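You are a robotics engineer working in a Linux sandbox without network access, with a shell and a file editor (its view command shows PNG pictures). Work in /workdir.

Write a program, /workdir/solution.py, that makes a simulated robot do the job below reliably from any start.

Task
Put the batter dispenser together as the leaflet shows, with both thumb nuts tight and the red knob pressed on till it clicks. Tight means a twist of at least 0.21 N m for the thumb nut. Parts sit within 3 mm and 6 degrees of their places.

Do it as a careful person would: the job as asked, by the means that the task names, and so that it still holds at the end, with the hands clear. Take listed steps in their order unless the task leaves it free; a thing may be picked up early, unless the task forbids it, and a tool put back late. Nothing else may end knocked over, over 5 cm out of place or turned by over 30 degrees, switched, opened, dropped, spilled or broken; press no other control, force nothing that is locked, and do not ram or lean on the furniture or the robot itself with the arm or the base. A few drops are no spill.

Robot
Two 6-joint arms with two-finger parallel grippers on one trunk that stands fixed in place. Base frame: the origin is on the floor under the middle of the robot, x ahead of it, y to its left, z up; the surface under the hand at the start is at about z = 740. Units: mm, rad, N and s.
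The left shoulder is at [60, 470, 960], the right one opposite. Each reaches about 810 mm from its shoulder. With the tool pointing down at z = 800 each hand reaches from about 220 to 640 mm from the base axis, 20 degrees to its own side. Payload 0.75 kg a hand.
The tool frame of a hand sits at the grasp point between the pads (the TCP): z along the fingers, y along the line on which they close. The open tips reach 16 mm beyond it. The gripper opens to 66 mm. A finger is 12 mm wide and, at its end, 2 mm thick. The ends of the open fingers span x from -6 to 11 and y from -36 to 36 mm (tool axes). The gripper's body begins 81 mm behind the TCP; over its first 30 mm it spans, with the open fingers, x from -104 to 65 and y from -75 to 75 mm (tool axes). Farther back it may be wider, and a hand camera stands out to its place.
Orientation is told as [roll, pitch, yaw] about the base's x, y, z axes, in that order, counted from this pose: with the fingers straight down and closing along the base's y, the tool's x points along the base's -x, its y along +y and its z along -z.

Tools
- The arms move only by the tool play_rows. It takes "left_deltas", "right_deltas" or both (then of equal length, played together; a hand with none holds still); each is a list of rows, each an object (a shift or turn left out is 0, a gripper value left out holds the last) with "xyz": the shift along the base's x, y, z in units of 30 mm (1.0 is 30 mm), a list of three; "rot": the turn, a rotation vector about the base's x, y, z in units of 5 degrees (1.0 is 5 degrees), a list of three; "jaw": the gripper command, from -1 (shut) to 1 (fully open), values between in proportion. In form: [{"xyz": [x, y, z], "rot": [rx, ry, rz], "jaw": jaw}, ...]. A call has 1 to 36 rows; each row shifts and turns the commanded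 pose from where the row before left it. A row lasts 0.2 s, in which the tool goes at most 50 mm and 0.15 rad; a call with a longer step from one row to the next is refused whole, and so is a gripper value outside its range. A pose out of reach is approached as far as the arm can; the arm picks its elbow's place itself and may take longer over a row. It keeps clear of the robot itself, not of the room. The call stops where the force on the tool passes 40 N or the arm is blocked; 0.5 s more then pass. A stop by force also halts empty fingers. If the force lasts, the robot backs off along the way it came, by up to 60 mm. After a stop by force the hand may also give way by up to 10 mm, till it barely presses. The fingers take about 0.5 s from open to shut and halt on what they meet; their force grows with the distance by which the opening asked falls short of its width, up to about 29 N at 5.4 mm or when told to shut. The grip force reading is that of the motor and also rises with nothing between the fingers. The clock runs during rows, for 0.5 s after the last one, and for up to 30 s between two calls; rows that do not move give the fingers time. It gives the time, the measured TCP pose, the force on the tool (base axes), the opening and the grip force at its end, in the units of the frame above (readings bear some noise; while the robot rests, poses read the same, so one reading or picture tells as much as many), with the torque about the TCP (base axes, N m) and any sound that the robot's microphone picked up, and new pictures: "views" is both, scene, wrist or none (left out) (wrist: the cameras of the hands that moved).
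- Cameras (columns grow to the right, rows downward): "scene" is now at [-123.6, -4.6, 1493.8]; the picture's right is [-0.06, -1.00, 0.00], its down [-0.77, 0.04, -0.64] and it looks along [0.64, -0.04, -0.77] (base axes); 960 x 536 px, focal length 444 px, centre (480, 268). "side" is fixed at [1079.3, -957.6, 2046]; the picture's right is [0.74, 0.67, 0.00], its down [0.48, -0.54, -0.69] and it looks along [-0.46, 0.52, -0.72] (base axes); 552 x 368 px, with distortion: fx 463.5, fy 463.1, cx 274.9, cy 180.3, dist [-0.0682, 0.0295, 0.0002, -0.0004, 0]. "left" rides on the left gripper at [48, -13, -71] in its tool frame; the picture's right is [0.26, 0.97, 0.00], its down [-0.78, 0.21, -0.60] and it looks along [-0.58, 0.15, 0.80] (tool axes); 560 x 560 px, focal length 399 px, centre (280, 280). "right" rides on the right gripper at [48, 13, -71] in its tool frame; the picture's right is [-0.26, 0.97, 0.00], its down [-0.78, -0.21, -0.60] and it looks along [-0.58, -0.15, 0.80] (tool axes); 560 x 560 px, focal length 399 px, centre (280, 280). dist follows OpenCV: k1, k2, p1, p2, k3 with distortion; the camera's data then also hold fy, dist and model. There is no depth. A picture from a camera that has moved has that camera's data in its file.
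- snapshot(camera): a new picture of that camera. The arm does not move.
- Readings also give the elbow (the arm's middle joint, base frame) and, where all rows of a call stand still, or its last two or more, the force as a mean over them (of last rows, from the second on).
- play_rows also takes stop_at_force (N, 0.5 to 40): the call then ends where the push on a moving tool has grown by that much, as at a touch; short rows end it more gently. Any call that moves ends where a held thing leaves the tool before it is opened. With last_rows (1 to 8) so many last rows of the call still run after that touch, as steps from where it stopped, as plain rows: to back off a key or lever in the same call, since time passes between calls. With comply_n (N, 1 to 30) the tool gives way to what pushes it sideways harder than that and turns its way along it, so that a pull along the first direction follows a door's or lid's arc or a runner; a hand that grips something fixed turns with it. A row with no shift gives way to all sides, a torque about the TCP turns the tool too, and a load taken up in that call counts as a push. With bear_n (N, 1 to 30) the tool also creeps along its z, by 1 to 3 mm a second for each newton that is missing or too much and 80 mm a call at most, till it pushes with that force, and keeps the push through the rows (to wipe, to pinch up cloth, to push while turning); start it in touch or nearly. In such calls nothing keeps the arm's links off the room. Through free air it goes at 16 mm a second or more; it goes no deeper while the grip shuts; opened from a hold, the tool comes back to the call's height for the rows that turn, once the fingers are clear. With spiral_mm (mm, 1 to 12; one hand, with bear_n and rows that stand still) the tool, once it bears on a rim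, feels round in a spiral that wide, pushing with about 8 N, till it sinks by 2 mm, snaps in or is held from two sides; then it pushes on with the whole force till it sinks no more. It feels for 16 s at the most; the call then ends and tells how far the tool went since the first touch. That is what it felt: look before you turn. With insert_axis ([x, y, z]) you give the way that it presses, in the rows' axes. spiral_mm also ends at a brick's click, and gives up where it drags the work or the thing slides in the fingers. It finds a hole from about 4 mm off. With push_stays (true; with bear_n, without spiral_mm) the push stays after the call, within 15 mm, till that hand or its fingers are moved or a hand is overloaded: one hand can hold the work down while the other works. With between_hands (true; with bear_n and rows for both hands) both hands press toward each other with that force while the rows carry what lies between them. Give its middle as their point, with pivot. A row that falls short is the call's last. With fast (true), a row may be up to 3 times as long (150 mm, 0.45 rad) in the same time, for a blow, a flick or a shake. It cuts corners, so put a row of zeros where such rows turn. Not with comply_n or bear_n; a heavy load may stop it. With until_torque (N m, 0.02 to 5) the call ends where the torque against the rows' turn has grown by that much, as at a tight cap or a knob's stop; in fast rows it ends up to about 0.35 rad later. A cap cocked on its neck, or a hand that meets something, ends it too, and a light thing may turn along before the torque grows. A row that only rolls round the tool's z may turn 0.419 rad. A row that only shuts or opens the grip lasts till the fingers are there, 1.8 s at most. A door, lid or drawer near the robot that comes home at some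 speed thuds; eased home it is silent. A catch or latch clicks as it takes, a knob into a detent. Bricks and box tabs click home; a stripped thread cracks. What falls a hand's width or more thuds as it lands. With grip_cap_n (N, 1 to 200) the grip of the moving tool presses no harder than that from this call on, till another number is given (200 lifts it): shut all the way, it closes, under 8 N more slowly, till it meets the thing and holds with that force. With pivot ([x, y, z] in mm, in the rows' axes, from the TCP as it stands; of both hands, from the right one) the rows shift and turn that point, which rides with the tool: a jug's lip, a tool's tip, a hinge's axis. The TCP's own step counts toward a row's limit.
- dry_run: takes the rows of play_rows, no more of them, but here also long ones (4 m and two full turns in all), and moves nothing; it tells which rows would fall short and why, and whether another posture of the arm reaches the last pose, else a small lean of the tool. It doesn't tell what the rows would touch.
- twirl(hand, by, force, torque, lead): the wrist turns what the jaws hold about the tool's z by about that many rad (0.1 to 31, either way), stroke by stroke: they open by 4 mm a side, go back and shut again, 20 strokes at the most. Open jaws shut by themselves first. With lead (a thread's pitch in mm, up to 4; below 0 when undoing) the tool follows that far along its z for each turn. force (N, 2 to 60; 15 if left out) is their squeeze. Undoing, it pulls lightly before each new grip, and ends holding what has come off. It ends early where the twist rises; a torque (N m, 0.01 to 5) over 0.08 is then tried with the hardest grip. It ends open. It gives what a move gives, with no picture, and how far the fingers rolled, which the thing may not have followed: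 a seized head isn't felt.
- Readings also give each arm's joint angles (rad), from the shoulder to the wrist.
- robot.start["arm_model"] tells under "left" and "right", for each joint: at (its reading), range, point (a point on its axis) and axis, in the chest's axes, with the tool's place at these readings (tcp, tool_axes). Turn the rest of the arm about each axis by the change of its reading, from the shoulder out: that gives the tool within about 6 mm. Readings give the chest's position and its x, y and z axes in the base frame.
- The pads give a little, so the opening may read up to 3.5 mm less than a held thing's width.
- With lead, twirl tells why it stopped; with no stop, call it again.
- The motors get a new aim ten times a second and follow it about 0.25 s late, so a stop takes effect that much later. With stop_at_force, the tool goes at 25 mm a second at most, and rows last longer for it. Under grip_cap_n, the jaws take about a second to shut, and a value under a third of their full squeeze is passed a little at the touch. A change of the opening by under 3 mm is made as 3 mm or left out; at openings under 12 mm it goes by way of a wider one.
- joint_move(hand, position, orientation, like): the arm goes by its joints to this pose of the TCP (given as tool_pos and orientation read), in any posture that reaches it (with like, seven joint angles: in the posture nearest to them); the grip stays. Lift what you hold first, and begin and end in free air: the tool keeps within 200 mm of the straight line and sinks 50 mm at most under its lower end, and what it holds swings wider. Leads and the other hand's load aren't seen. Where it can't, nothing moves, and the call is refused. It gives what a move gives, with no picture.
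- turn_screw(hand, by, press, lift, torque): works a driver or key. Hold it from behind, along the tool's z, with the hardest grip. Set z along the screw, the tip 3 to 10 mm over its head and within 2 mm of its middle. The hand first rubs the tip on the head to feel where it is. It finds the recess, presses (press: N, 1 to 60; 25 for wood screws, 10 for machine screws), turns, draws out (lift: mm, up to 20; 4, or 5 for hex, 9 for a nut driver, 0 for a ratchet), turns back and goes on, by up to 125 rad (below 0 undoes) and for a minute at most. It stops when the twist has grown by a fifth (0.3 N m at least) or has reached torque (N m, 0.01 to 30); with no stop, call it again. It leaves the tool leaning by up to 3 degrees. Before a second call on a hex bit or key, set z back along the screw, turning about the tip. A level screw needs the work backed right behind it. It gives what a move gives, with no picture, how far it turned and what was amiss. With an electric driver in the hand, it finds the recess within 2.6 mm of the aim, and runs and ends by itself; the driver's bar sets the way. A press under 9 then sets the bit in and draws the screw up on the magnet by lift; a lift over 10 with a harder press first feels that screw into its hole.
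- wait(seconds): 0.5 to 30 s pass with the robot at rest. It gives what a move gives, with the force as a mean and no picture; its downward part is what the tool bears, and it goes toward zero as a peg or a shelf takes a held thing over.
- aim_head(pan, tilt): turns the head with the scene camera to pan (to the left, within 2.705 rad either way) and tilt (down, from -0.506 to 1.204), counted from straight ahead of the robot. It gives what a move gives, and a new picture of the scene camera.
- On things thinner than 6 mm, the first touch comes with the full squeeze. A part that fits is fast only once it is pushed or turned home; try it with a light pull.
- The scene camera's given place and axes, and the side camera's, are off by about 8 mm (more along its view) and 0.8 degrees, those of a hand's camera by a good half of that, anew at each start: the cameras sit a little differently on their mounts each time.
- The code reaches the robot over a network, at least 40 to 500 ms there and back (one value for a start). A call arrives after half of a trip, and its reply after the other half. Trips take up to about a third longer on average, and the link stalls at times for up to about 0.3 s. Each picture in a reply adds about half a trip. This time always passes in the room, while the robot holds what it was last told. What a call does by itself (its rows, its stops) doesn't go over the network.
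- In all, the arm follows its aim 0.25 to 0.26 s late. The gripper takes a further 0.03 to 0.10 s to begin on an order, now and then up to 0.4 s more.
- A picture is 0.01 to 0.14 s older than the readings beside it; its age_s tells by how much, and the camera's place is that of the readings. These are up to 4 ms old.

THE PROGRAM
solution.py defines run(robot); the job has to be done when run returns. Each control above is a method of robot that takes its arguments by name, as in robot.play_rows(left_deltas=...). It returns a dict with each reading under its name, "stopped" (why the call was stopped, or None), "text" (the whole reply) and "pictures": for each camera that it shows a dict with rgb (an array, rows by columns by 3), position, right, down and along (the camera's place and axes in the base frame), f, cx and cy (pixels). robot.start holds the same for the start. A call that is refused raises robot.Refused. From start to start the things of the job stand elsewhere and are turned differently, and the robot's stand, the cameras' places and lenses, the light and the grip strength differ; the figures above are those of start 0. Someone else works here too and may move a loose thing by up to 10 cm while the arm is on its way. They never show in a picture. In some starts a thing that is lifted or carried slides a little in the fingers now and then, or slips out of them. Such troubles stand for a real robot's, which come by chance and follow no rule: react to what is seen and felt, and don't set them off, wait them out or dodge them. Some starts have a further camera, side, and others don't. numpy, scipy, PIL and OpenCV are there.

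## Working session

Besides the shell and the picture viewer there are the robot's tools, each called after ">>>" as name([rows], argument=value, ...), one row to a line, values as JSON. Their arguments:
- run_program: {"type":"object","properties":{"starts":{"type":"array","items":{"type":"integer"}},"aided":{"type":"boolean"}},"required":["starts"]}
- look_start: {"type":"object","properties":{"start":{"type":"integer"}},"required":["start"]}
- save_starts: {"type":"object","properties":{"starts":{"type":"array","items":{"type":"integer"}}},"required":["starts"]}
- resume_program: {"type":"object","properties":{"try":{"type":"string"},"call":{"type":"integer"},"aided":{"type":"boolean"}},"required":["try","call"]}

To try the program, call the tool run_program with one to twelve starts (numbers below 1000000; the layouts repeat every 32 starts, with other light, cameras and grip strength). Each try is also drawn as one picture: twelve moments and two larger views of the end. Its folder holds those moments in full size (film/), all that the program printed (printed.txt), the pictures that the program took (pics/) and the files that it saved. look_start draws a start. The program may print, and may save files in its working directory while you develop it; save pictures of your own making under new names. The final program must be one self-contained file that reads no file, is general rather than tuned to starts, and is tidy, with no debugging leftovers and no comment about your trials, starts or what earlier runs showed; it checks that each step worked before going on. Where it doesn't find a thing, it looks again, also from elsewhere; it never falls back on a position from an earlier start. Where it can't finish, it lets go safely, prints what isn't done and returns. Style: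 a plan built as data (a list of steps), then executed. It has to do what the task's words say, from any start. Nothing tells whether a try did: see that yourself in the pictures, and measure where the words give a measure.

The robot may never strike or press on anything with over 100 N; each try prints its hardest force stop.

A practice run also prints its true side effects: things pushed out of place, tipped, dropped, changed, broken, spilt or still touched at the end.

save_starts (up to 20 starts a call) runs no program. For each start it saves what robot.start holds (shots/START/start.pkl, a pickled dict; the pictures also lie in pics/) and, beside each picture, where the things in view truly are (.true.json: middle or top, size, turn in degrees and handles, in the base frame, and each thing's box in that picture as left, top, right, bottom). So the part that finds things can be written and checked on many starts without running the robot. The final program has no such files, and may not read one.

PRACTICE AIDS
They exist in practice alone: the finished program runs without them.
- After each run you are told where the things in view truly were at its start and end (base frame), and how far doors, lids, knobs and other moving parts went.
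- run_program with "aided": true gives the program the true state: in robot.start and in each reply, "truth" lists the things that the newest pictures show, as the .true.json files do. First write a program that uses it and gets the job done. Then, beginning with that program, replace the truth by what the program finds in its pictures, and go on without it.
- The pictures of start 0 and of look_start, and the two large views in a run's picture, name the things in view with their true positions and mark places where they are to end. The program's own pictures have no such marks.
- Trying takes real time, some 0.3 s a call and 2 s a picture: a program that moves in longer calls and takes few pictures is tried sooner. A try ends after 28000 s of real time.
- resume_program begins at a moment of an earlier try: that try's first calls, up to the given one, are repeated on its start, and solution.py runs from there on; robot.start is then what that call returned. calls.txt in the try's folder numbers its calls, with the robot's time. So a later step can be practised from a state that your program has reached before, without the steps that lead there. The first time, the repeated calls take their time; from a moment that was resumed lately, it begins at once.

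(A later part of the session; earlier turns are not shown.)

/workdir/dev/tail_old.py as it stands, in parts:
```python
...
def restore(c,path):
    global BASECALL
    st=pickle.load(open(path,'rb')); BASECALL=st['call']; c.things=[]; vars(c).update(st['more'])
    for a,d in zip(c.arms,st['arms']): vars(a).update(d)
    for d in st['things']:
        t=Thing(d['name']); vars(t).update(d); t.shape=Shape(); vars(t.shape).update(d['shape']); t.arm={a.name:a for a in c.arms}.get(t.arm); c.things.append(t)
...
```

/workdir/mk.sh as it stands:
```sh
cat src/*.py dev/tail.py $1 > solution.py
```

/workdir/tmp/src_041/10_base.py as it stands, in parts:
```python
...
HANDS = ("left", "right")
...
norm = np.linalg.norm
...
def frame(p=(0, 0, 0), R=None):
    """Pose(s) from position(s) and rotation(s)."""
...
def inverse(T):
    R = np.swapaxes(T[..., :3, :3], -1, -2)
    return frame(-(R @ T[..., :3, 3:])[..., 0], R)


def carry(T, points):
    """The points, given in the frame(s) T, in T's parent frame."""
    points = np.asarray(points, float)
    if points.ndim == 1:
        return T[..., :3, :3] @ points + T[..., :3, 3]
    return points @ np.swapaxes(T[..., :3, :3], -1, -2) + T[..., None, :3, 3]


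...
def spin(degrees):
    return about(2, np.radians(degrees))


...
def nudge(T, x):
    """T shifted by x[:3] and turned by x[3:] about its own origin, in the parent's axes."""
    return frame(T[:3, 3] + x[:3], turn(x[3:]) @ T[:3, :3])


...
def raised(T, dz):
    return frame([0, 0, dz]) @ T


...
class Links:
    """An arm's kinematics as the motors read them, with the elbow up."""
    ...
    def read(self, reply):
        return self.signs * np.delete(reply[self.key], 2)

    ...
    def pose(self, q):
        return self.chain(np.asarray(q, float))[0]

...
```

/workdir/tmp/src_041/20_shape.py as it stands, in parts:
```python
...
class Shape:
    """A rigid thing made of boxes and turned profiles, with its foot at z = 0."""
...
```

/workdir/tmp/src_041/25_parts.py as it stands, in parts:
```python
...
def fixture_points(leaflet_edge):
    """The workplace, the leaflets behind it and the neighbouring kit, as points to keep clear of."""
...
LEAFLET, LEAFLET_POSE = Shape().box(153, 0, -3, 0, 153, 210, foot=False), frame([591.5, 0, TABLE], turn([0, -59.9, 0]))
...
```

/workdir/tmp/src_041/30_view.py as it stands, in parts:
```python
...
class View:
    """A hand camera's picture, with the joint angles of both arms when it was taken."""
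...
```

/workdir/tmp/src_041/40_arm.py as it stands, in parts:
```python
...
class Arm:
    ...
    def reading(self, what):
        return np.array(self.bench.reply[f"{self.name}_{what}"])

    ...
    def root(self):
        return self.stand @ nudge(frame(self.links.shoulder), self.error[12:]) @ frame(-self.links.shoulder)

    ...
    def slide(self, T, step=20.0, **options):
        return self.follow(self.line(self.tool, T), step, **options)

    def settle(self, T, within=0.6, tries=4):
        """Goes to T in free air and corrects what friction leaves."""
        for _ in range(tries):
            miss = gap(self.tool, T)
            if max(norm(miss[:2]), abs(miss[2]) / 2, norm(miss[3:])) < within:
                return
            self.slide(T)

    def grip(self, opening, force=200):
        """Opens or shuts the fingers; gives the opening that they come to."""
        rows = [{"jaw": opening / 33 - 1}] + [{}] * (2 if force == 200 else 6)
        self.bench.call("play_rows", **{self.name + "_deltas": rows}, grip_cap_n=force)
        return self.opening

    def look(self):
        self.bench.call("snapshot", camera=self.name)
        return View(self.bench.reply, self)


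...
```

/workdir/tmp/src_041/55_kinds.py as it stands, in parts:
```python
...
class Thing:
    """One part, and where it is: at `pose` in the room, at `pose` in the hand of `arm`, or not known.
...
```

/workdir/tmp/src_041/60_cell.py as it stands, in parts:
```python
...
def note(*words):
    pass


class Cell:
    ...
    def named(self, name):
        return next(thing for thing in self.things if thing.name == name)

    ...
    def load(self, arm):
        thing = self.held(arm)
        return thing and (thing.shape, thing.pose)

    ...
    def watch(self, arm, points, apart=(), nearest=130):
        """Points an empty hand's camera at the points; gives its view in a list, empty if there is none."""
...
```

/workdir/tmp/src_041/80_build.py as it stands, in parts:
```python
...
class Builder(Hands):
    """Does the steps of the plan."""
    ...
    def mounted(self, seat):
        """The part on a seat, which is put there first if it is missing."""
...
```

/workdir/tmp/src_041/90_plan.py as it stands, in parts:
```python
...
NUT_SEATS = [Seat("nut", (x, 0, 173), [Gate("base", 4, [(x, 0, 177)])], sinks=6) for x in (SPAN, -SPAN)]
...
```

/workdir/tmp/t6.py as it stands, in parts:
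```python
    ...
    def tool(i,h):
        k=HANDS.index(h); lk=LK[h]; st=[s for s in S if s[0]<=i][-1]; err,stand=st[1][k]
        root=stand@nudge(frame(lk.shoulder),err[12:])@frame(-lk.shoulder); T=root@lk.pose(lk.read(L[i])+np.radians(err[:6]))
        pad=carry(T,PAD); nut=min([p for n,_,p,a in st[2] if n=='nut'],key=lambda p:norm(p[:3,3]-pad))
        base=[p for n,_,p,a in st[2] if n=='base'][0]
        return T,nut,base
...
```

```bash
cd /workdir; cat dev/e30.py | cut -c1-220; grep -ln "states.pkl" dev/*.py; sed -n 728,745p runs/041_start78/calls.txt | cut -c1-170; cat src/60_cell.py | head -60
```

```text
def experiment(robot):
    _run(robot)
    c=CELLS[-1]
    if START!=1 or not c.clicked(): return
    seat=NUT_SEATS[0]; nut=c.mounted(seat); arm,grips=c.stroke(nut); c.travel(arm,nut.pose@grips[0]@frame([0,0,-30]),44)
    def one(torque,back=False):
        g=grips[::-1] if back else grips
        arm.slide(nut.pose@g[0],8); arm.settle(nut.pose@g[0],1.2,2); arm.grip(0); start=arm.tool
        arm.follow(arm.joints(nut.pose@g[1:5]),pressing=True,until_torque=torque)
        note('TEST',torque,back,-gap(arm.tool,start)[5],arm.reading('wrist_torque'),(c.bench.reply['stopped'] or '')[:70],c.bench.sounds); arm.grip(44); tell('nut','base',cam=arm.name)
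    tell('nut','base',cam=arm.name)
    for t in (0.1,0.15,0.2,0.25,0.3,0.3,0.35,0.4,0.45,0.5,0.6,0.7,0.9): one(t)
    for t in (0.1,0.2,0.3,0.4,0.6): one(t,True)
dev/cases2.py
dev/tail.py
dev/tail_old.py
728 2249.9 s play_rows
729 2253.4 s play_rows
730 2253.6 s snapshot
731 2256.4 s play_rows
732 2259.1 s play_rows
733 2264.2 s play_rows
734 2265.8 s play_rows
735 2268.1 s play_rows
736 2269.6 s play_rows
737 2273.2 s play_rows
738 2274.8 s play_rows
739 2277.5 s play_rows
740 2282.6 s play_rows
741 2284.1 s play_rows
742 2286.3 s play_rows
743 2287.9 s play_rows
744 2291.6 s play_rows
745 2293.3 s play_rows

# ---------------------------------------------------------------- the two arms at the workplace

def note(*words):
    pass


class Cell:
    """The arms, the things and the moves that are planned among them."""

    def __init__(self, robot):
        self.bench = Bench(robot)
        self.arms, self.things, self.rng = self.bench.arms, [], np.random.default_rng(0)
        self.fixtures, self.backdrop, self.doubted = unseen_points(), [], False

    def named(self, name):
        return next(thing for thing in self.things if thing.name == name)

    def held(self, arm):
        return next((thing for thing in self.things if thing.arm is arm), None)

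    def load(self, arm):
        thing = self.held(arm)
        return thing and (thing.shape, thing.pose)

    def put(self, thing, pose):
        """Gives a thing a new pose; what is mounted on it goes along."""
        for rider in self.things:
            if rider.host is thing:
                self.put(rider, pose @ inverse(thing.pose) @ rider.pose)
        thing.pose = pose

    def scenery(self, without=()):
        """Shapes and poses of the things whose places are known."""
        return [(t.shape, t.world) for t in self.things if t.pose is not None and t not in without]

    def screens(self, *without):
        """What may stand between a camera and the things left out."""
        return self.scenery(without) + self.backdrop

    def clutter(self, arm=None, without=(), more=()):
        """What is in an arm's way; with no arm named, the other one counts as parked.

        A lost thing is taken to stand under the place where it was last seen.
        """
        platform = grid(np.arange(0, 190, 12), np.arange(-420, 420, 12), [835])
        shapes = self.scenery([*without, *(thing for thing in self.things if thing.arm)]) + list(more)
        shapes += [(thing.shape, frame([*thing.last_seen[:2], TABLE + 8]))
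                   for thing in self.things if thing.pose is None and thing.last_seen is not None]
        points = [self.fixtures, carry(self.arms[0].stand, platform)] + [carry(pose, s.skin) for s, pose in shapes]
        balls = arm and arm_balls(arm.other, arm.other.q, arm.other.opening, self.load(arm.other))
        return Clutter(np.vstack(points), balls)

    def travel(self, arm, T, opening=None, alone=False):
        """Takes the tool to T by a free way; unless it is to move `alone`, the other arm makes room if it has to."""
        goal = arm.joints(T)
        for attempt in range(3 if arm.links.room(goal) > -0.04 else 0):
            if attempt and not alone:
                self.park(arm.other)
            way = self.clutter(arm).route(arm, goal, max(arm.opening, opening or 0), self.load(arm), self.rng)
```

```bash
cd /workdir; python3 - <<'E'
s=open('dev/tail.py').read()
i=s.index('TIP={87')
s=s[:i]+'''def restore(robot,run,call):
    L=pickle.load(open(f'/workdir/runs/{run}/log.pkl','rb')); S,SH=pickle.load(open(f'/workdir/runs/{run}/states.pkl','rb'))
    robot.start={**L[0],**{k:v for k,v in robot.start.items() if k!='pictures'}}
    keep=View.__init__; View.__init__=lambda *a:None
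    try: c=Builder(robot)
    finally: View.__init__=keep
    st=[s for s in S if s[0]<=call][-1]
    for a,(e,stand) in zip(c.arms,st[1]): a.error,a.stand=e,stand
    for n,k,p,a in st[2]:
        t=Thing(n); t.pose=p; c.things.append(t)
        if n=='base': t.shape=Shape.__new__(Shape); vars(t.shape).update(SH[k])
        if a: t.arm=c.arms[HANDS.index(a)]
    base=c.named('base')
    for t in c.things:
        if t is not base and not t.arm and t.pose[2,3]>790: t.host=base if t.name in('rod','nut') else c.named('rod')
    y=float([l for l in open(f'/workdir/runs/{run}/notes.txt') if '] leaflet' in l][-1].split()[-1])
    c.fixtures=fixture_points(y-214); c.backdrop=[(LEAFLET,frame([0,y,0])@LEAFLET_POSE)]
    return c
'''
open('dev/tail.py','w').write(s)
E
cat > dev/e31.py <<'E'

def experiment(robot):
    c=restore(robot,'041_start78',738); arm=c.arms[0]; nut=c.mounted(NUT_SEATS[0])
    if norm(nut.centre-arm.tool[:3,3])>60: nut=min([t for t in c.things if t.name=='nut'],key=lambda t:norm(t.centre-arm.tool[:3,3]))
    def yaw():
        for t in LOG.log[-1].get('truth') or []:
            if 'nut' in t['name'] and t['centre'][2]>900: return t['yaw']
    T0=arm.tool; mid=nut.centre
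    def at(a,dz=0): return raised(frame(mid,spin(-a))@frame(-mid)@T0,dz)
    arm.grip(0,28); out=[]
    for a in range(3,46,3):
        arm.slide(at(a),pressing=True); r=LOG.log[-1]
        out.append(f"{a}:{arm.torque:.2f}/{arm.opening}/{r['left_finger_force']}/{yaw()}/{arm.reading('wrist_torque')}/{arm.reading('force')}")
    print('\n'.join(out))
    arm.look()
    eyes=[]
    for _ in range(3):
        v=c.watch(arm.other,mid,eyes); eyes+=[x.eye for x in v]; note('seen',len(v))
E
sh mk.sh dev/e31.py; grep -n "def watch" -A32 src/60_cell.py; sed -n 1,30p src/30_view.py
```

```text
126:    def watch(self, arm, points, apart=(), nearest=130):
127-        """Points an empty hand's camera at the points; gives its view in a list, empty if there is none."""
128-        for T in self.vantages(arm, np.atleast_2d(points), apart, nearest):
129-            with suppress(Trouble):
130-                if norm(gap(T, arm.tool)) > 7 or arm.opening < 60:
131-                    self.travel(arm, T, 66, alone=True)
132-                return [arm.look()]
133-        return []
134-
135-    def withdraw(self, arm):
136-        """Draws the hand straight away from whatever it is close to."""
137-        clutter, T, choices = self.clutter(arm), arm.tool, []
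138-        for up, back in grid([0, 20, 45], [0, 25, 45, 70])[1:]:
139-            end = raised(T, up) @ frame([0, 0, -back])
140-            path = arm.line(T, end)
141-            if arm.links.room(path).min() > -0.04:
142-                clear = clutter.clearance(arm, path, arm.opening, self.load(arm))
143-                choices.append((3 * min(clear.min(), 4) + min(clear[-1], 18) - 0.05 * (up + back), len(choices), end))
144-        if choices:
145-            arm.slide(max(choices)[2], 12)
# ---------------------------------------------------------------- pictures

FINGER = np.array([(-1, 0.3, 16), (8.5, 0.3, 16), (-1, 2, 16), (8.5, 2, 16),
                   (-15, 3, -55), (31, 3, -55), (-12, 25, -55), (27, 25, -55)])


def fingers(opening):
    """The corners of each finger in the tool's frame."""
    return [(FINGER + [0, opening / 2, 0]) * [1, side, 1] for side in (-1, 1)]


def behind(points, eye, faces):
    """Which of the points a convex body with these faces hides from `eye`."""
    at, end = points @ faces[:, :3].T + faces[:, 3], faces[:, :3] @ eye + faces[:, 3]
    share = at / (at - end + 1e-12)
    return np.where(at >= end, share, 0).max(1, initial=0) < np.where(at < end, share, 1).min(1, initial=1)


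def finger_mask(project, opening, size):
    """The pixels that the hand leaves free; `project` takes points in the tool's frame."""
    hand = np.zeros(size, np.uint8)
    for corners in fingers(opening):
        cv2.fillConvexPoly(hand, cv2.convexHull(project(corners).astype(np.int32)), 1)
    hand[int(420 + 2 * opening):] = 1
    return cv2.dilate(hand, np.ones((13, 13), np.uint8)) == 0


def pick_pixels(image, pixels, *planes):
    """The image's values at the nearest pixels that it has."""
    x, y = (np.clip(pixels[..., i] + 0.5, 0, image.shape[-1 - i] - 1).astype(int) for i in (0, 1))
```

>>> resume_program(try="041_start78", call=738, aided=true)

```text
start 78: the program ran to its end; ended at 2312 s after 17 calls; force stops 0; side effects: batter nut1 is still touched; picture: runs/042_start78/film.png
truly, at the start (base frame, mm): dispenser base middle [512.0, 87.0, 759.0], turned -138.0 degrees; drip catcher middle [395.0, 301.0, 761.0], turned -101.0 degrees; square post middle [580.0, -95.0, 829.0], turned -90.0 degrees; square post middle [580.0, -170.0, 829.0], turned -90.0 degrees; batter funnel middle [555.0, 331.0, 800.0], turned -99.0 degrees; valve rod middle [485.0, -170.0, 815.0], turned -90.0 degrees; coil spring middle [524.0, -214.0, 763.0], turned 78.0 degrees; bridge bar middle [332.0, 68.0, 750.0], turned -90.0 degrees; thumb nut middle [331.0, 296.0, 756.0], turned -99.0 degrees; thumb nut middle [422.0, 228.0, 756.0], turned -25.0 degrees; lift knob middle [302.0, -121.0, 751.0], turned -11.0 degrees; upper globe half middle [560.0, 505.0, 785.0], turned -90.0 degrees; batter dispenser leaflet middle [741.0, 84.0, 873.0], turned -90.0 degrees
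truly, at the end (base frame, mm): dispenser base middle [512.0, 87.0, 759.0], turned -138.0 degrees; drip catcher middle [513.0, 88.0, 767.0], turned -47.0 degrees; square post middle [570.0, 139.0, 836.0], turned 40.0 degrees; square post middle [452.0, 36.0, 836.0], turned -138.0 degrees; batter funnel middle [510.0, 88.0, 847.0], turned -140.0 degrees; valve rod middle [511.0, 89.0, 863.0], turned -125.0 degrees; coil spring middle [511.0, 88.0, 883.0], turned 115.0 degrees; portion ring middle [510.0, 89.0, 877.0], turned -158.0 degrees; bridge bar middle [511.0, 89.0, 903.0], turned 40.0 degrees; thumb nut middle [331.0, 296.0, 756.0], turned -99.0 degrees; thumb nut middle [570.0, 139.0, 915.0], turned -119.0 degrees; lift knob middle [302.0, -121.0, 751.0], turned -11.0 degrees; batter dispenser leaflet middle [741.0, 84.0, 873.0], turned -90.0 degrees; upper globe half middle [560.0, 505.0, 785.0], turned -90.0 degrees
3:0.25/27.0/26.1/-100.0/[ 0.05 -0.18  0.27]/[-0.4 -0.1  0.3]
6:0.35/27.0/25.7/-100.0/[-0.08  0.23  0.31]/[ 4.8 -4.6  0.1]
9:0.10/27.0/26.7/-100.0/[ 0.03 -0.06  0.12]/[ 6.8 -6.7  0.9]
12:0.13/26.8/26.5/-100.0/[0.15 0.36 0.16]/[ 6.9 -5.1  1. ]
15:0.10/26.6/25.1/-100.0/[-0.07  0.03  0.07]/[ 1.8 -0.7 -0.1]
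18:0.05/26.4/24.9/-100.0/[ 0.11 -0.1   0.1 ]/[ 8.9 -6.1  1.7]
21:0.15/26.2/24.7/-101.0/[0.22 0.21 0.2 ]/[ 7.3 -6.3  3.1]
24:0.23/26.2/24.5/-102.0/[0.17 0.4  0.23]/[12.9 -9.6  4.7]
27:0.22/26.2/24.5/-104.0/[0.18 0.38 0.22]/[ 9.6 -5.4  1.6]
30:0.33/26.2/24.3/-107.0/[0.07 0.4  0.28]/[ 3.5 -2.6  0.7]
33:0.31/26.2/24.1/-109.0/[0.02 0.3  0.26]/[ 4.8 -2.8  1.1]
36:0.28/26.4/24.9/-112.0/[-0.16 -0.11  0.25]/[-5.5  3.  -0.2]
39:0.28/26.4/24.5/-115.0/[0.1  0.26 0.25]/[ 1.4 -2.1 -0.2]
42:0.35/26.4/24.7/-117.0/[0.12 0.15 0.35]/[ 9.  -5.9  3.3]
45:0.34/26.4/24.7/-119.0/[0.07 0.3  0.29]/[ 1.6 -0.5 -0.6]
Traceback (most recent call last):
  File "solution.py", line 2167, in run
    try: globals().get('experiment',_run)(LOG)
         ~~~~~~~~~~~~~~~~~~~~~~~~~~~~~~~~^^^^^
  File "solution.py", line 2226, in experiment
    v=c.watch(arm.other,mid,eyes); eyes+=[x.eye for x in v]; note('seen',len(v))
  File "solution.py", line 1321, in watch
    for T in self.vantages(arm, np.atleast_2d(points), apart, nearest):
             ~~~~~~~~~~~~~^^^^^^^^^^^^^^^^^^^^^^^^^^^^^^^^^^^^^^^^^^^^
  File "solution.py", line 1298, in vantages
    aim = view.rays([280, 170]) @ view.tools[arm][:3, :3]
          ~~~~~~~~~^^^^^^^^^^^^
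  File "solution.py", line 449, in rays
    flat = (np.asarray(pixels, float) - self.centre) / self.f
                                        ^^^^^^^^^^^
AttributeError: 'View' object has no attribute 'centre'

calls 17 cpu 2 MB 132 heard []
```

```bash
cd /workdir; python3 - <<'E'
s=open('dev/tail.py').read()
s=s.replace("""    robot.start={**L[0],**{k:v for k,v in robot.start.items() if k!='pictures'}}
    keep=View.__init__; View.__init__=lambda *a:None
    try: c=Builder(robot)
    finally: View.__init__=keep
""","""    robot.start={**L[0],**robot.start,'pictures':{h:robot.snapshot(camera=h)['pictures'][h] for h in HANDS}}
    c=Builder(robot)
""")
open('dev/tail.py','w').write(s)
E
cat > dev/e31.py <<'E'

def experiment(robot):
    c=restore(robot,'041_start78',738); arm=c.arms[0]
    nut=min([t for t in c.things if t.name=='nut'],key=lambda t:norm(t.centre-arm.tool[:3,3]))
    def yaw():
        for t in LOG.log[-1].get('truth') or []:
            if 'nut' in t['name'] and t['centre'][2]>900: return int(t['yaw'])
    T0=arm.tool; mid=nut.centre
    def at(a): return frame(mid,spin(-a))@frame(-mid)@T0
    def pull(name,a0,span,step,cap=28,piece=99):
        arm.slide(at(a0)); arm.settle(at(a0),1.2,2); w=arm.grip(0,cap); ts=[]
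        for a in list(range(a0+piece,a0+span,piece))+[a0+span]:
            arm.slide(at(a),step,pressing=True); ts.append(round(arm.torque*100))
        w1=arm.opening; arm.grip(44); print(name,a0,w,w1,ts,yaw(),c.bench.sounds)
    pull('old',0,45,15); pull('old',0,45,15)
    pull('slow',0,45,3); pull('slow',0,45,3)
    for a in (10,20,0,10,20): pull('phase',a,25,15)
    pull('step',0,45,15,piece=3); pull('step',0,45,15,piece=3)
    pull('full',0,45,15,200,piece=3); pull('full',0,45,15,200,piece=3)
E
sh mk.sh dev/e31.py
```

```text
(no output)
```

>>> resume_program(try="041_start78", call=738, aided=true)

```text
start 78: the program ran to its end; ended at 2598 s after 124 calls; force stops 0; side effects: batter bridge is still touched; picture: runs/043_start78/film.png
truly, at the start (base frame, mm): dispenser base middle [512.0, 87.0, 759.0], turned -138.0 degrees; drip catcher middle [395.0, 301.0, 761.0], turned -101.0 degrees; square post middle [580.0, -95.0, 829.0], turned -90.0 degrees; square post middle [580.0, -170.0, 829.0], turned -90.0 degrees; batter funnel middle [555.0, 331.0, 800.0], turned -99.0 degrees; valve rod middle [485.0, -170.0, 815.0], turned -90.0 degrees; coil spring middle [524.0, -214.0, 763.0], turned 78.0 degrees; bridge bar middle [332.0, 68.0, 750.0], turned -90.0 degrees; thumb nut middle [331.0, 296.0, 756.0], turned -99.0 degrees; thumb nut middle [422.0, 228.0, 756.0], turned -25.0 degrees; lift knob middle [302.0, -121.0, 751.0], turned -11.0 degrees; upper globe half middle [560.0, 505.0, 785.0], turned -90.0 degrees; batter dispenser leaflet middle [741.0, 84.0, 873.0], turned -90.0 degrees
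truly, at the end (base frame, mm): dispenser base middle [511.0, 88.0, 759.0], turned -138.0 degrees; square post middle [569.0, 140.0, 835.0], turned 42.0 degrees; square post middle [454.0, 35.0, 835.0], turned -138.0 degrees; batter funnel middle [511.0, 88.0, 846.0], turned -138.0 degrees; bridge bar middle [512.0, 88.0, 903.0], turned 42.0 degrees; thumb nut middle [331.0, 296.0, 756.0], turned -99.0 degrees; thumb nut middle [569.0, 140.0, 915.0], turned -164.0 degrees; lift knob middle [302.0, -121.0, 751.0], turned -11.0 degrees; batter dispenser leaflet middle [741.0, 84.0, 873.0], turned -90.0 degrees; upper globe half middle [560.0, 505.0, 785.0], turned -90.0 degrees
old 0 26.8 26.8 [8] -100 []
old 0 26.8 26.8 [11] -100 []
slow 0 26.8 27.0 [29] -110 []
slow 0 26.2 26.8 [5] -130 []
phase 10 26.8 26.6 [31] -130 []
phase 20 26.2 26.8 [16] -132 []
phase 0 26.8 26.2 [15] -132 []
phase 10 27.0 26.8 [26] -132 []
phase 20 26.4 26.8 [9] -133 []
step 0 26.6 27.0 [19, 30, 28, 23, 14, 15, 1, 13, 21, 34, 32, 32, 27, 25, 27] -135 []
step 0 25.1 0.0 [-9, -2, 3, 10, 8, 3, 0, -13, -14, -7, 3, -7, -2, 2, -2] -134 []
full 0 26.4 26.4 [27, 21, 19, 26, 22, 25, 22, 21, 29, 35, 34, 38, 19, 17, 3] -159 []
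full 0 26.8 26.8 [23, 16, 20, 16, 13, 2, 4, 17, 34, 36, 42, 38, 37, 23, 25] -164 []
calls 124 cpu 2 MB 139 heard []
```

```bash
cd /workdir; for r in runs/038* runs/039* runs/040*; do echo $r; cat $r/printed.txt | cut -c1-1800; done
```

```text
runs/038_start82
left 44.2 [([400.0, 100.0, 915.0], 66.0)]
0.15 fingers rolled: 0.087 strokes: 2 stopped: the twist at the wrist rose to the torque asked for [([400.0, 100.0, 915.0], 68.0)]
0.21 fingers rolled: 0.07 strokes: 2 stopped: the twist at the wrist rose to the torque asked for [([400.0, 100.0, 915.0], 61.0)]
0.25 fingers rolled: 0.0 strokes: 2 stopped: the twist at the wrist rose to the torque asked for [([400.0, 100.0, 915.0], 55.0)]
0.32 fingers rolled: 0.052 strokes: 2 stopped: the twist at the wrist rose to the torque asked for [([400.0, 100.0, 915.0], 54.0)]
0.45 fingers rolled: 0.995 strokes: 3 [([400.0, 100.0, 915.0], 53.0)]
runs/039_start82
left (171, 0, -88)
1/0.01/(169,1,-88) -2/0.07/(166,0,-88) -4/0.02/(164,0,-88) -7/0.04/(161,0,-88) -9/0.06/(158,0,-88) -12/0.02/(156,0,-88) -14/0.01/(153,0,-88) -17/0.07/(151,0,-88) -19/0.10/(149,0,-88) -21/0.09/(146,0,-88) -24/0.05/(144,0,-88) -26/0.08/(141,0,-88) -29/0.07/(139,0,-88) -32/0.07/(136,0,-88) -34/0.08/(133,0,-88) -36/0.04/(131,0,-88) -39/0.09/(128,0,-88) -41/0.10/(126,1,-88) -44/0.12/(124,1,-88) -46/0.07/(121,1,-88) -49/0.10/(119,1,-88) -52/0.06/(116,0,-88) -54/0.09/(114,0,-88) -56/0.07/(111,0,-88)
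let go (112, 2, -88)
1/0.02/(110,0,-88) -2/0.05/(107,0,-88) -4/0.06/(105,0,-88) -6/0.08/(102,0,-88) -9/0.10/(100,0,-88) -12/0.09/(97,0,-88) -14/0.11/(95,0,-88) -16/0.12/(92,0,-88) -19/0.16/(90,0,-88) -21/0.18/(88,0,-88) -24/0.15/(85,0,-88) -26/0.20/(83,0,-88) -29/0.22/(80,0,-88) -31/0.17/(78,0,-88)
let go (79, 1, -88)
runs/040_start82
air cw [np.float64(-0.015), np.float64(0.005), np.float64(-0.008), np.float64(0.012), np.float64(0.032), np.float64(-0.007)]
air ccw [np.float64(-0.037), np.float64(-0.02), np.float64(0.003), np.float64(0.0), np.float64(-0.027), np.float64(-0.042)]
-1/0.068/(123,1,-88) -4/0.025/(120,1,-88) -8/0.105/(116,1,-88) -11/0.085/(113,1,-88) -15/0.060/(109,1,-88) -19/0.093/(105,1,-88) -23/0.090/(102,1,-88) -26/0.100/(98,1,-88) -30/0.112/(95,1,-88) -34/0.083/(92,1,-88) -38/0.108/(88,1,-88) -41/0.137/(85,1,-88) -45/0.145/(82,0,-88) -49/0.108/(82,0,-88) -52/0.130/(81,0,-88) -56/0.103/(78,0,-88) -59/0.177/(75,0,-88) -63/0.203/(71,0,-88) -66/0.218/(68,0,-88) -70/0.210/(65,0,-88) -73/0.248/(62,0,-88) -77/0.257/(59,0,-88) -81/0.318/(57,0,-88) -84/0.282/(55,0,-88) -88/0.280/(54,0,-88) -92/0.257/(53,0,-88) -96/0.240/(52,0,-88)
let go (53, 1, -88)
```

```bash
cd /workdir; python3 - <<'E'
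import pickle,numpy as np,glob
for r in sorted(glob.glob('runs/041_*')):
    L=pickle.load(open(f'{r}/log.pkl','rb')); N=[]
    for i,d in enumerate(L):
        for t in d.get('truth') or []:
            if 'nut' in t['name'] and 905<t['centre'][2]<923 and t['tilt']<10:
                p=np.array(t['centre'][:2]); n=next((n for n in N if np.linalg.norm(n['p']-p)<40),None)
                post=[u for u in d['truth'] if 'post' in u['name'] and np.linalg.norm(np.array(u['centre'][:2])-p)<20]
                if n is None: n=dict(p=p,y=t['yaw'],y0=t['yaw'],z0=t['centre'][2],tot=0,post0=post and post[0]['yaw'],zs={}); N.append(n)
                n['tot']+=(n['y']-t['yaw']+90)%360-90; n['y']=t['yaw']; n['p']=p; n['post']=post[0]['yaw'] if post else n.get('post'); n['zs'].setdefault(t['centre'][2],int(n['tot']))
    print(r[-3:],[(n['y0'],n['post0'],int(n['tot']),int((n['y']-n['post'])%360),int((n['y']-n['post'])%90)) for n in N],[n['zs'] for n in N][0])
E
```

```text
121 [(-178.0, 0.0, 2192, 151, 61), (-163.0, 0.0, 2211, 147, 57)] {921.0: 0, 920.0: 359, 919.0: 718, 918.0: 1077, 917.0: 1435, 916.0: 1795, 915.0: 2151}
202 [(-171.0, -10.0, 2208, 153, 63), (145.0, -10.0, 2214, 103, 13)] {921.0: 0, 920.0: 360, 919.0: 718, 918.0: 1078, 917.0: 1436, 916.0: 1795, 915.0: 2152}
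t37 [(-162.0, 3.0, 2259, 97, 7), (-14.0, -87.0, 2198, 37, 37)] {921.0: 0, 922.0: 0, 920.0: 358, 919.0: 716, 918.0: 1072, 917.0: 1429, 916.0: 1785, 915.0: 2143}
t48 [(81.0, -26.0, 2213, 56, 56), (-115.0, -26.0, 2203, 230, 50)] {921.0: 0, 922.0: 0, 920.0: 357, 919.0: 713, 918.0: 1070, 917.0: 1428, 916.0: 1787, 915.0: 2146}
t52 [(-79.0, -83.0, 2201, 325, 55), (-69.0, -83.0, 2202, 334, 64)] {921.0: 0, 920.0: 361, 919.0: 722, 918.0: 1084, 917.0: 1445, 916.0: 1807, 915.0: 2124}
t53 [(125.0, -85.0, 2190, 181, 1), (-87.0, -85.0, 2311, 209, 29)] {921.0: 0, 920.0: 359, 919.0: 717, 918.0: 1076, 917.0: 1433, 916.0: 1789, 915.0: 2145}
t59 [(118.0, -88.0, 2225, 149, 59), (-89.0, -5.0, 2208, 228, 48)] {921.0: 0, 920.0: 357, 919.0: 715, 918.0: 1072, 917.0: 1431, 916.0: 1789, 915.0: 2149}
t60 [(131.0, -12.0, 2342, 322, 52)] {921.0: 0, 922.0: 0, 920.0: 477, 919.0: 834, 918.0: 1192, 917.0: 1549, 916.0: 1907, 915.0: 2262}
t62 [(-154.0, -51.0, 2220, 197, 17), (0.0, -49.0, 2252, 319, 49)] {921.0: 0, 922.0: 0, 920.0: 417, 919.0: 730, 918.0: 1147, 917.0: 1459, 916.0: 1876, 915.0: 2186}
t63 [(145.0, 6.0, 2202, 97, 7), (-8.0, -84.0, 2200, 38, 38)] {921.0: 0, 920.0: 360, 919.0: 718, 918.0: 1078, 917.0: 1438, 916.0: 1799, 915.0: 2158}Traceback (most recent call last):
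  File "<stdin>", line 11, in <module>
TypeError: unsupported operand type(s) for -: 'float' and 'NoneType'
```

```bash
cd /workdir; cat > tmp/t7.py <<'E'
import pickle,numpy as np,glob,sys,re
for r in sorted(glob.glob(sys.argv[1])):
    L=pickle.load(open(f'{r}/log.pkl','rb')); N=[]
    marks={int(m[1]) for l in open(f'{r}/notes.txt') if (m:=re.match(r'\[(\d+)\] (pull|stroke \w+ 4 )',l))}
    for i,d in enumerate(L):
        for t in d.get('truth') or []:
            if 'nut' in t['name'] and 905<t['centre'][2]<923 and t['tilt']<10:
                p=np.array(t['centre'][:2]); n=next((n for n in N if np.linalg.norm(n['p']-p)<40),None)
                post=[u for u in d['truth'] if 'post' in u['name'] and np.linalg.norm(np.array(u['centre'][:2])-p)<20]
                if n is None: n=dict(p=p,y=t['yaw'],tot=0,zs={},at=[],post=post and post[0]['yaw']); N.append(n)
                if post and n['post']!=[]: n['tot']+=(post[0]['yaw']-n['post']+45)%90-45
                if post: n['post']=post[0]['yaw']
                n['tot']+=(n['y']-t['yaw']+90)%360-90; n['y']=t['yaw']; n['p']=p; n['zs'].setdefault(t['centre'][2],int(n['tot']))
                if i in marks and min(np.linalg.norm(np.array(d[h+'_tool_pos'][:2])-p) for h in('left','right'))<60: n['at'].append(int(n['tot']))
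    for n in N: print(r[-3:],int(n['tot']),'z920',n['zs'].get(920),'z915',n['zs'].get(915),n['at'])
E
python3 tmp/t7.py 'runs/041_*'
```

```text
121 2191 z920 358 z915 2149 [2168, 2183, 2187, 2187, 2188, 2189, 2190, 2190]
121 2210 z920 358 z915 2157 [2176, 2206, 2207, 2208, 2208, 2209, 2210, 2210]
202 2206 z920 358 z915 2150 [2168, 2199, 2200, 2201, 2202, 2203, 2205, 2206]
202 2212 z920 358 z915 2155 [2178, 2204, 2205, 2206, 2207, 2208, 2211, 2212]
t37 2258 z920 357 z915 2142 [2253, 2255, 2255, 2256, 2257, 2257, 2258, 2259]
t37 2196 z920 357 z915 2139 [2167, 2187, 2189, 2190, 2190, 2191, 2191, 2192, 2192, 2193, 2193, 2195, 2196]
t48 2211 z920 355 z915 2144 [2206, 2207, 2208, 2208, 2209, 2210, 2211, 2212]
t48 2201 z920 358 z915 2156 [2174, 2193, 2193, 2194, 2194, 2195, 2196, 2197, 2198, 2199, 2199, 2201]
t52 2199 z920 361 z915 2122 [0, 1174, 2171, 2188, 2189, 2190, 2191, 2193, 2199, 2200, 2199]
t52 2200 z920 417 z915 2184 [2184, 2196, 2197, 2197, 2198, 2199, 2200, 2200]
t53 2189 z920 357 z915 2144 [2165, 2182, 2187, 2188, 2189, 2189, 2190, 2190]
t53 2309 z920 464 z915 2257 [2286, 2297, 2297, 2298, 2299, 2302, 2302, 2303, 2303, 2304, 2304, 2304, 2305, 2306, 2306, 2307, 2308, 2308, 2309]
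t59 2217 z920 355 z915 2147 [0, 1160, 2157, 2181, 2187, 2190, 2191, 2192, 2193, 2194, 2195, 2197, 2196, 2208, 2210, 2211, 2211, 2211, 2211, 2212, 2213, 2214, 2214, 2215, 2216, 2217]
t59 2208 z920 360 z915 2162 [2203, 2203, 2204, 2205, 2206, 2207, 2207, 2208]
t60 2341 z920 476 z915 2262 [2292, 2314, 2321, 2323, 2324, 2337, 2337, 2338, 2339, 2340, 2342]
t62 2220 z920 417 z915 2185 [2187, 2214, 2214, 2216, 2217, 2218, 2220, 2221]
t62 2250 z920 478 z915 2220 [2220, 2242, 2243, 2243, 2244, 2244, 2245, 2245, 2246, 2247, 2247, 2248, 2249, 2250]
t63 2202 z920 359 z915 2156 [2165, 2194, 2196, 2197, 2198, 2200, 2201, 2203]
t63 2198 z920 357 z915 2141 [2159, 2190, 2191, 2191, 2192, 2192, 2197, 2198]
t78 2223 z920 357 z915 2156 [2164, 2182, 2182, 2182, 2183, 2184, 2185, 2186, 2194, 2222, 2223, 2223, 2224, 2224]
t78 0 z920 None z915 None []
t78 2203 z920 358 z915 2157 [2192, 2193, 2194, 2194, 2194, 2194, 2194, 2195, 2196, 2200, 2200, 2201, 2201, 2203]
t87 2192 z920 356 z915 2148 [2165, 2182, 2188, 2189, 2190, 2191, 2193, 2193, 2193]
t87 2192 z920 355 z915 2143 [2164, 2189, 2189, 2190, 2190, 2191, 2191, 2192, 2192]
```

```bash
cd /workdir; python3 - <<'E'
import pickle,numpy as np,glob
exec(''.join(open(f).read() for f in sorted(glob.glob('/workdir/src/[1-5]*.py'))))
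np.set_printoptions(suppress=True,precision=1,linewidth=200)
L0=pickle.load(open('runs/041_start78/log.pkl','rb')); S,_=pickle.load(open('runs/041_start78/states.pkl','rb')); L=pickle.load(open('runs/043_start78/log.pkl','rb'))
st=[s for s in S if s[0]<=738][-1]; err,stand=st[1][0]; lk=Links(L0[0],'left'); root=stand@nudge(frame(lk.shoulder),err[12:])@frame(-lk.shoulder)
nut=max([p for n,_,p,a in st[2] if n=='nut'],key=lambda p:p[2,3]); mid=carry(nut,(0,0,11.4))
for i,d in enumerate(L):
    if i<44 or 75<i<84: continue
    T=root@lk.pose(lk.read(d)+np.radians(err[:6])); tr={t['name'][:6]:(t['centre'],t['yaw'],t['tilt']) for t in d.get('truth') or [] if t['name'] in('thumb nut','bridge bar') and t['centre'][2]>900}
    if i<108: print(i,len(d['kw'].get('left_deltas',[])),carry(inverse(T),mid),d['left_gripper_width'],np.array(d['left_force']),[int(x) for x in tr.get('thumb ',([],))[0]],tr.get('bridge',(0,0,0))[1:])
E
```

```text
44 3 [ 3.4 -1.1  8.6] 43.9 [-3.2  1.8 -1. ] [570, 139, 915] (41.0, 0)
45 10 [ 3.  -1.2  8.8] 43.9 [-2.5  2.7 -2.4] [570, 139, 915] (41.0, 0)
46 5 [3.9 0.2 9.4] 43.9 [ 5.7 -3.7  2.7] [570, 139, 915] (41.0, 0)
47 7 [ 4.4 -0.4  9.3] 26.4 [ 4.5 -2.2  2.2] [570, 138, 915] (41.0, 0)
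48 15 [ 4.8 -0.5  8.9] 26.8 [11.  -7.8  3.8] [571, 138, 915] (40.0, 1)
49 3 [ 4.1 -0.4  8.3] 43.9 [ 8.9 -5.3  1.2] [570, 138, 915] (41.0, 0)
50 18 [ 3.7 -0.   9.4] 43.9 [-8.6  6.9 -2.5] [570, 139, 915] (41.0, 0)
51 7 [ 4.3 -0.2  9.9] 26.6 [-9.   8.2 -0.6] [571, 138, 915] (41.0, 0)
52 7 [ 4.7 -0.1  8.2] 26.6 [ 13.1 -12.2   5.3] [572, 137, 915] (40.0, 1)
53 7 [ 4.8 -0.6  9.2] 26.8 [-1.3 -0.1  0.2] [571, 138, 915] (40.0, 1)
54 8 [ 4.4 -0.7  8.1] 27.0 [ 8.9 -7.3  1.9] [571, 138, 915] (40.0, 1)
55 8 [ 5.1 -0.3  8.3] 27.0 [ 3.9 -3.3  0.9] [571, 138, 915] (40.0, 1)
56 7 [ 4.1 -1.4  7.9] 27.0 [ 5.2 -3.7  1.3] [571, 138, 915] (40.0, 0)
57 7 [ 4.5 -1.5  8.5] 26.8 [-3.2  2.   0.3] [571, 138, 915] (40.0, 0)
58 7 [ 3.2 -0.9  9.1] 26.4 [-6.2  4.4  0.5] [570, 139, 915] (40.0, 0)
59 7 [ 2.9 -1.1  9.2] 26.2 [-3.2  2.2 -0.7] [570, 139, 915] (40.0, 0)
60 7 [ 3.7 -1.8  9.2] 26.2 [-11.6   8.4  -0.4] [571, 138, 915] (40.0, 0)
61 8 [ 3.8 -1.6  8.6] 26.2 [-2.9  1.1 -0.5] [571, 138, 915] (40.0, 1)
62 8 [ 3.5 -1.6  9.1] 26.4 [-8.5  6.2 -0.4] [571, 138, 915] (40.0, 1)
63 8 [ 4.2 -1.2  8.8] 26.6 [ 3.6 -2.6  1.8] [572, 137, 915] (39.0, 1)
64 8 [ 4.5 -0.6  8.7] 26.8 [ 4.9 -3.5  0.7] [571, 138, 915] (40.0, 1)
65 8 [ 3.9 -0.9  9.8] 27.0 [-14.2   8.9   0.3] [571, 138, 915] (40.0, 0)
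66 8 [ 4.4 -1.2  9. ] 27.0 [ 6.1 -3.9  3.5] [571, 138, 915] (40.0, 1)
67 3 [ 4.5 -0.5  8.9] 43.9 [ 2.2 -1.   0.6] [570, 138, 915] (41.0, 0)
68 18 [4.5 1.  7.3] 43.9 [ 8.8 -6.7  2.3] [570, 138, 915] (41.0, 0)
69 5 [ 2.5 -0.6  6.6] 43.9 [ 5.8 -3.9 -0.5] [570, 139, 915] (41.0, 0)
70 7 [ 9.  -6.5  5.8] 25.1 [ 19.9 -11.6   1.4] [565, 143, 915] (42.0, 3)
71 7 [ 9.2 -6.8  6.3] 23.2 [ 4.6 -1.5  0.6] [564, 145, 916] (42.0, 3)
72 7 [ 9.1 -6.7  6.5] 22.6 [ 8.8 -4.4  0.5] [564, 145, 916] (42.0, 3)
73 7 [ 9.  -6.   7.1] 22.0 [ 16.1 -10.    0.4] [563, 145, 916] (42.0, 3)
74 7 [ 9.  -6.1  7.8] 21.7 [ 19.4 -11.2   0.6] [563, 146, 916] (42.0, 4)
75 8 [ 8.1 -6.1  7.6] 21.5 [ 18.5 -11.2   0.6] [562, 146, 916] (43.0, 4)
84 7 [ 7.4 -2.1 12.7] 0.0 [-5.1  4.4 -0.7] [557, 154, 917] (43.0, 6)
85 7 [ 8.5 -2.5 12.6] 0.0 [14.7 -9.4  6.8] [557, 153, 917] (43.0, 6)
86 3 [3.2 3.3 8.6] 44.1 [11.9 -7.4  6.8] [569, 140, 915] (43.0, 0)
87 18 [ 2.3 -0.   7.7] 44.1 [ 7.9 -6.6  2. ] [569, 140, 915] (43.0, 1)
88 3 [ 3.7 -1.5  8.6] 26.4 [-2.5  2.4  0.5] [570, 139, 915] (42.0, 1)
89 7 [ 3.9 -1.6  9.4] 26.4 [-4.9  4.2 -2.3] [571, 139, 915] (40.0, 1)
90 8 [ 4.1 -1.4  9.3] 26.4 [ 0.  -0.3 -0.9] [570, 139, 915] (40.0, 1)
91 8 [ 4.6 -0.3  9. ] 26.4 [-2.8  2.5 -0.9] [571, 138, 915] (40.0, 1)
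92 7 [ 4.6 -1.5  8.6] 26.4 [-2.5  1.5  0.3] [571, 139, 915] (40.0, 1)
93 8 [ 3.5 -1.4  9. ] 26.4 [-10.    7.7  -5.3] [570, 139, 915] (40.0, 1)
94 8 [ 4.6 -1.9  8.5] 26.4 [12.7 -8.2  6.2] [571, 138, 915] (40.0, 1)
95 8 [ 4.1 -1.6  9.2] 26.4 [-4.5  2.5 -2.7] [570, 139, 915] (40.0, 1)
96 8 [ 4.2 -1.2  8.6] 26.4 [ 3.3 -2.9  1.4] [571, 138, 915] (40.0, 1)
97 8 [ 3.2 -1.1  8.4] 26.4 [-4.1  3.3 -1.9] [570, 139, 915] (40.0, 1)
98 8 [ 3.7 -2.6  9.2] 26.6 [ 1.5 -1.8  1.1] [570, 139, 915] (40.0, 1)
99 8 [ 3.1 -2.4  8.8] 26.8 [-9.2  6.2  0.8] [570, 139, 915] (40.0, 1)
100 8 [ 3.2 -1.7  8.6] 26.8 [-0.6  1.6  1.4] [570, 139, 915] (40.0, 1)
101 8 [ 4.6 -1.8  9.6] 26.8 [ 7.  -4.8  3.9] [570, 139, 915] (40.0, 1)
102 7 [ 3.6 -1.6  8.7] 26.8 [ 0.2 -0.4  2.9] [570, 140, 915] (41.0, 1)
103 8 [ 4.5 -1.4  8.9] 26.4 [ 3.7 -2.7  2.8] [570, 140, 915] (41.0, 1)
104 3 [ 4.7 -0.9  8.9] 44.5 [ 1.7 -0.8  1.2] [569, 141, 915] (42.0, 0)
105 18 [ 6.3 -1.7  5. ] 44.5 [ 4.  -3.5  1.4] [568, 141, 915] (42.0, 0)
106 6 [ 1.8 -0.8  5.8] 42.4 [ 5.3 -3.4 -2. ] [569, 139, 915] (41.0, 1)
107 6 [0.6 2.4 8.8] 45.2 [-6.6  5.2 -2.6] [569, 140, 915] (42.0, 0)
```

```bash
cd /workdir; grep -h "TRUE\|straighten\|tip the" runs/041_start{87,59}/notes.txt | cut -c1-150; grep -h -A3 "DONE tip the" runs/041_start{87,59}/notes.txt | cut -c1-150; python3 - <<'E'
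import pickle,glob,numpy as np,collections
W=collections.Counter(); D=[]
for r in sorted(glob.glob('/workdir/runs/041_*')):
    L=pickle.load(open(f'{r}/log.pkl','rb'))
    for i,d in enumerate(L):
        if d['kw'].get('grip_cap_n')==28:
            h=[k[:-7] for k in d['kw'] if k.endswith('_deltas')][0]
            W[d[h+'_gripper_width']]+=1; D.append(np.linalg.norm(np.subtract(d[h+'_tool_pos'],L[i-1][h+'_tool_pos'])))
print(sorted(W.items())); print(np.percentile(D,[50,90,99,100]))
E
cat tmp/ed.py
```

```text
[290]    TRUE valve rod [435.0, -134.0, 863.0] -71.0 0 [796.0, 930.0]
[290] DONE tip the rod
[394]    TRUE valve rod [473.0, -10.0, 863.0] -102.0 0 [796.0, 930.0]
[394] DONE tip the rod
[290] DONE tip the rod
[290] carry spring right 1.73 [ 1.28  2.21 28.57] 10.0
[292] refit spring 2.0 [ 0.67  0.45 -0.27  3.05 -2.48  0.  ] 0.81 347
[296] gripped spring 13.4 [ 0.42  0.24  0.57  0.1  -0.11  0.05]
--
[394] DONE tip the rod
[394] carry bar right 3.36 [-20.54   0.    17.93] 30.0
[396] refit bar 2.0 [ 0.26  0.31  0.53  0.22 -0.61  0.21] 0.86 242
[401] gripped bar 25.2 [ 0.93  0.22 -0.3   0.1  -0.22 -0.18]
[(23.0, 1), (25.9, 5), (26.0, 1), (26.2, 86), (26.3, 101), (26.4, 127), (26.5, 69), (26.6, 168), (26.7, 58), (26.8, 101), (26.9, 49), (27.0, 95)]
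[0.58309519 1.6673332  3.36783236 4.08044115]
def sub(f,a,b):
    f=f if '/' in f else __import__('glob').glob(f'/workdir/src/{f}*')[0]
    s=open(f).read(); assert s.count(a)==1,(f,a,s.count(a)); open(f,'w').write(s.replace(a,b))
def between(f,a,b,new):
    f=f if '/' in f else __import__('glob').glob(f'/workdir/src/{f}*')[0]
    s=open(f).read(); i=s.index(a); j=s.index(b,i) if b else len(s); open(f,'w').write(s[:i]+new+s[j:])
```

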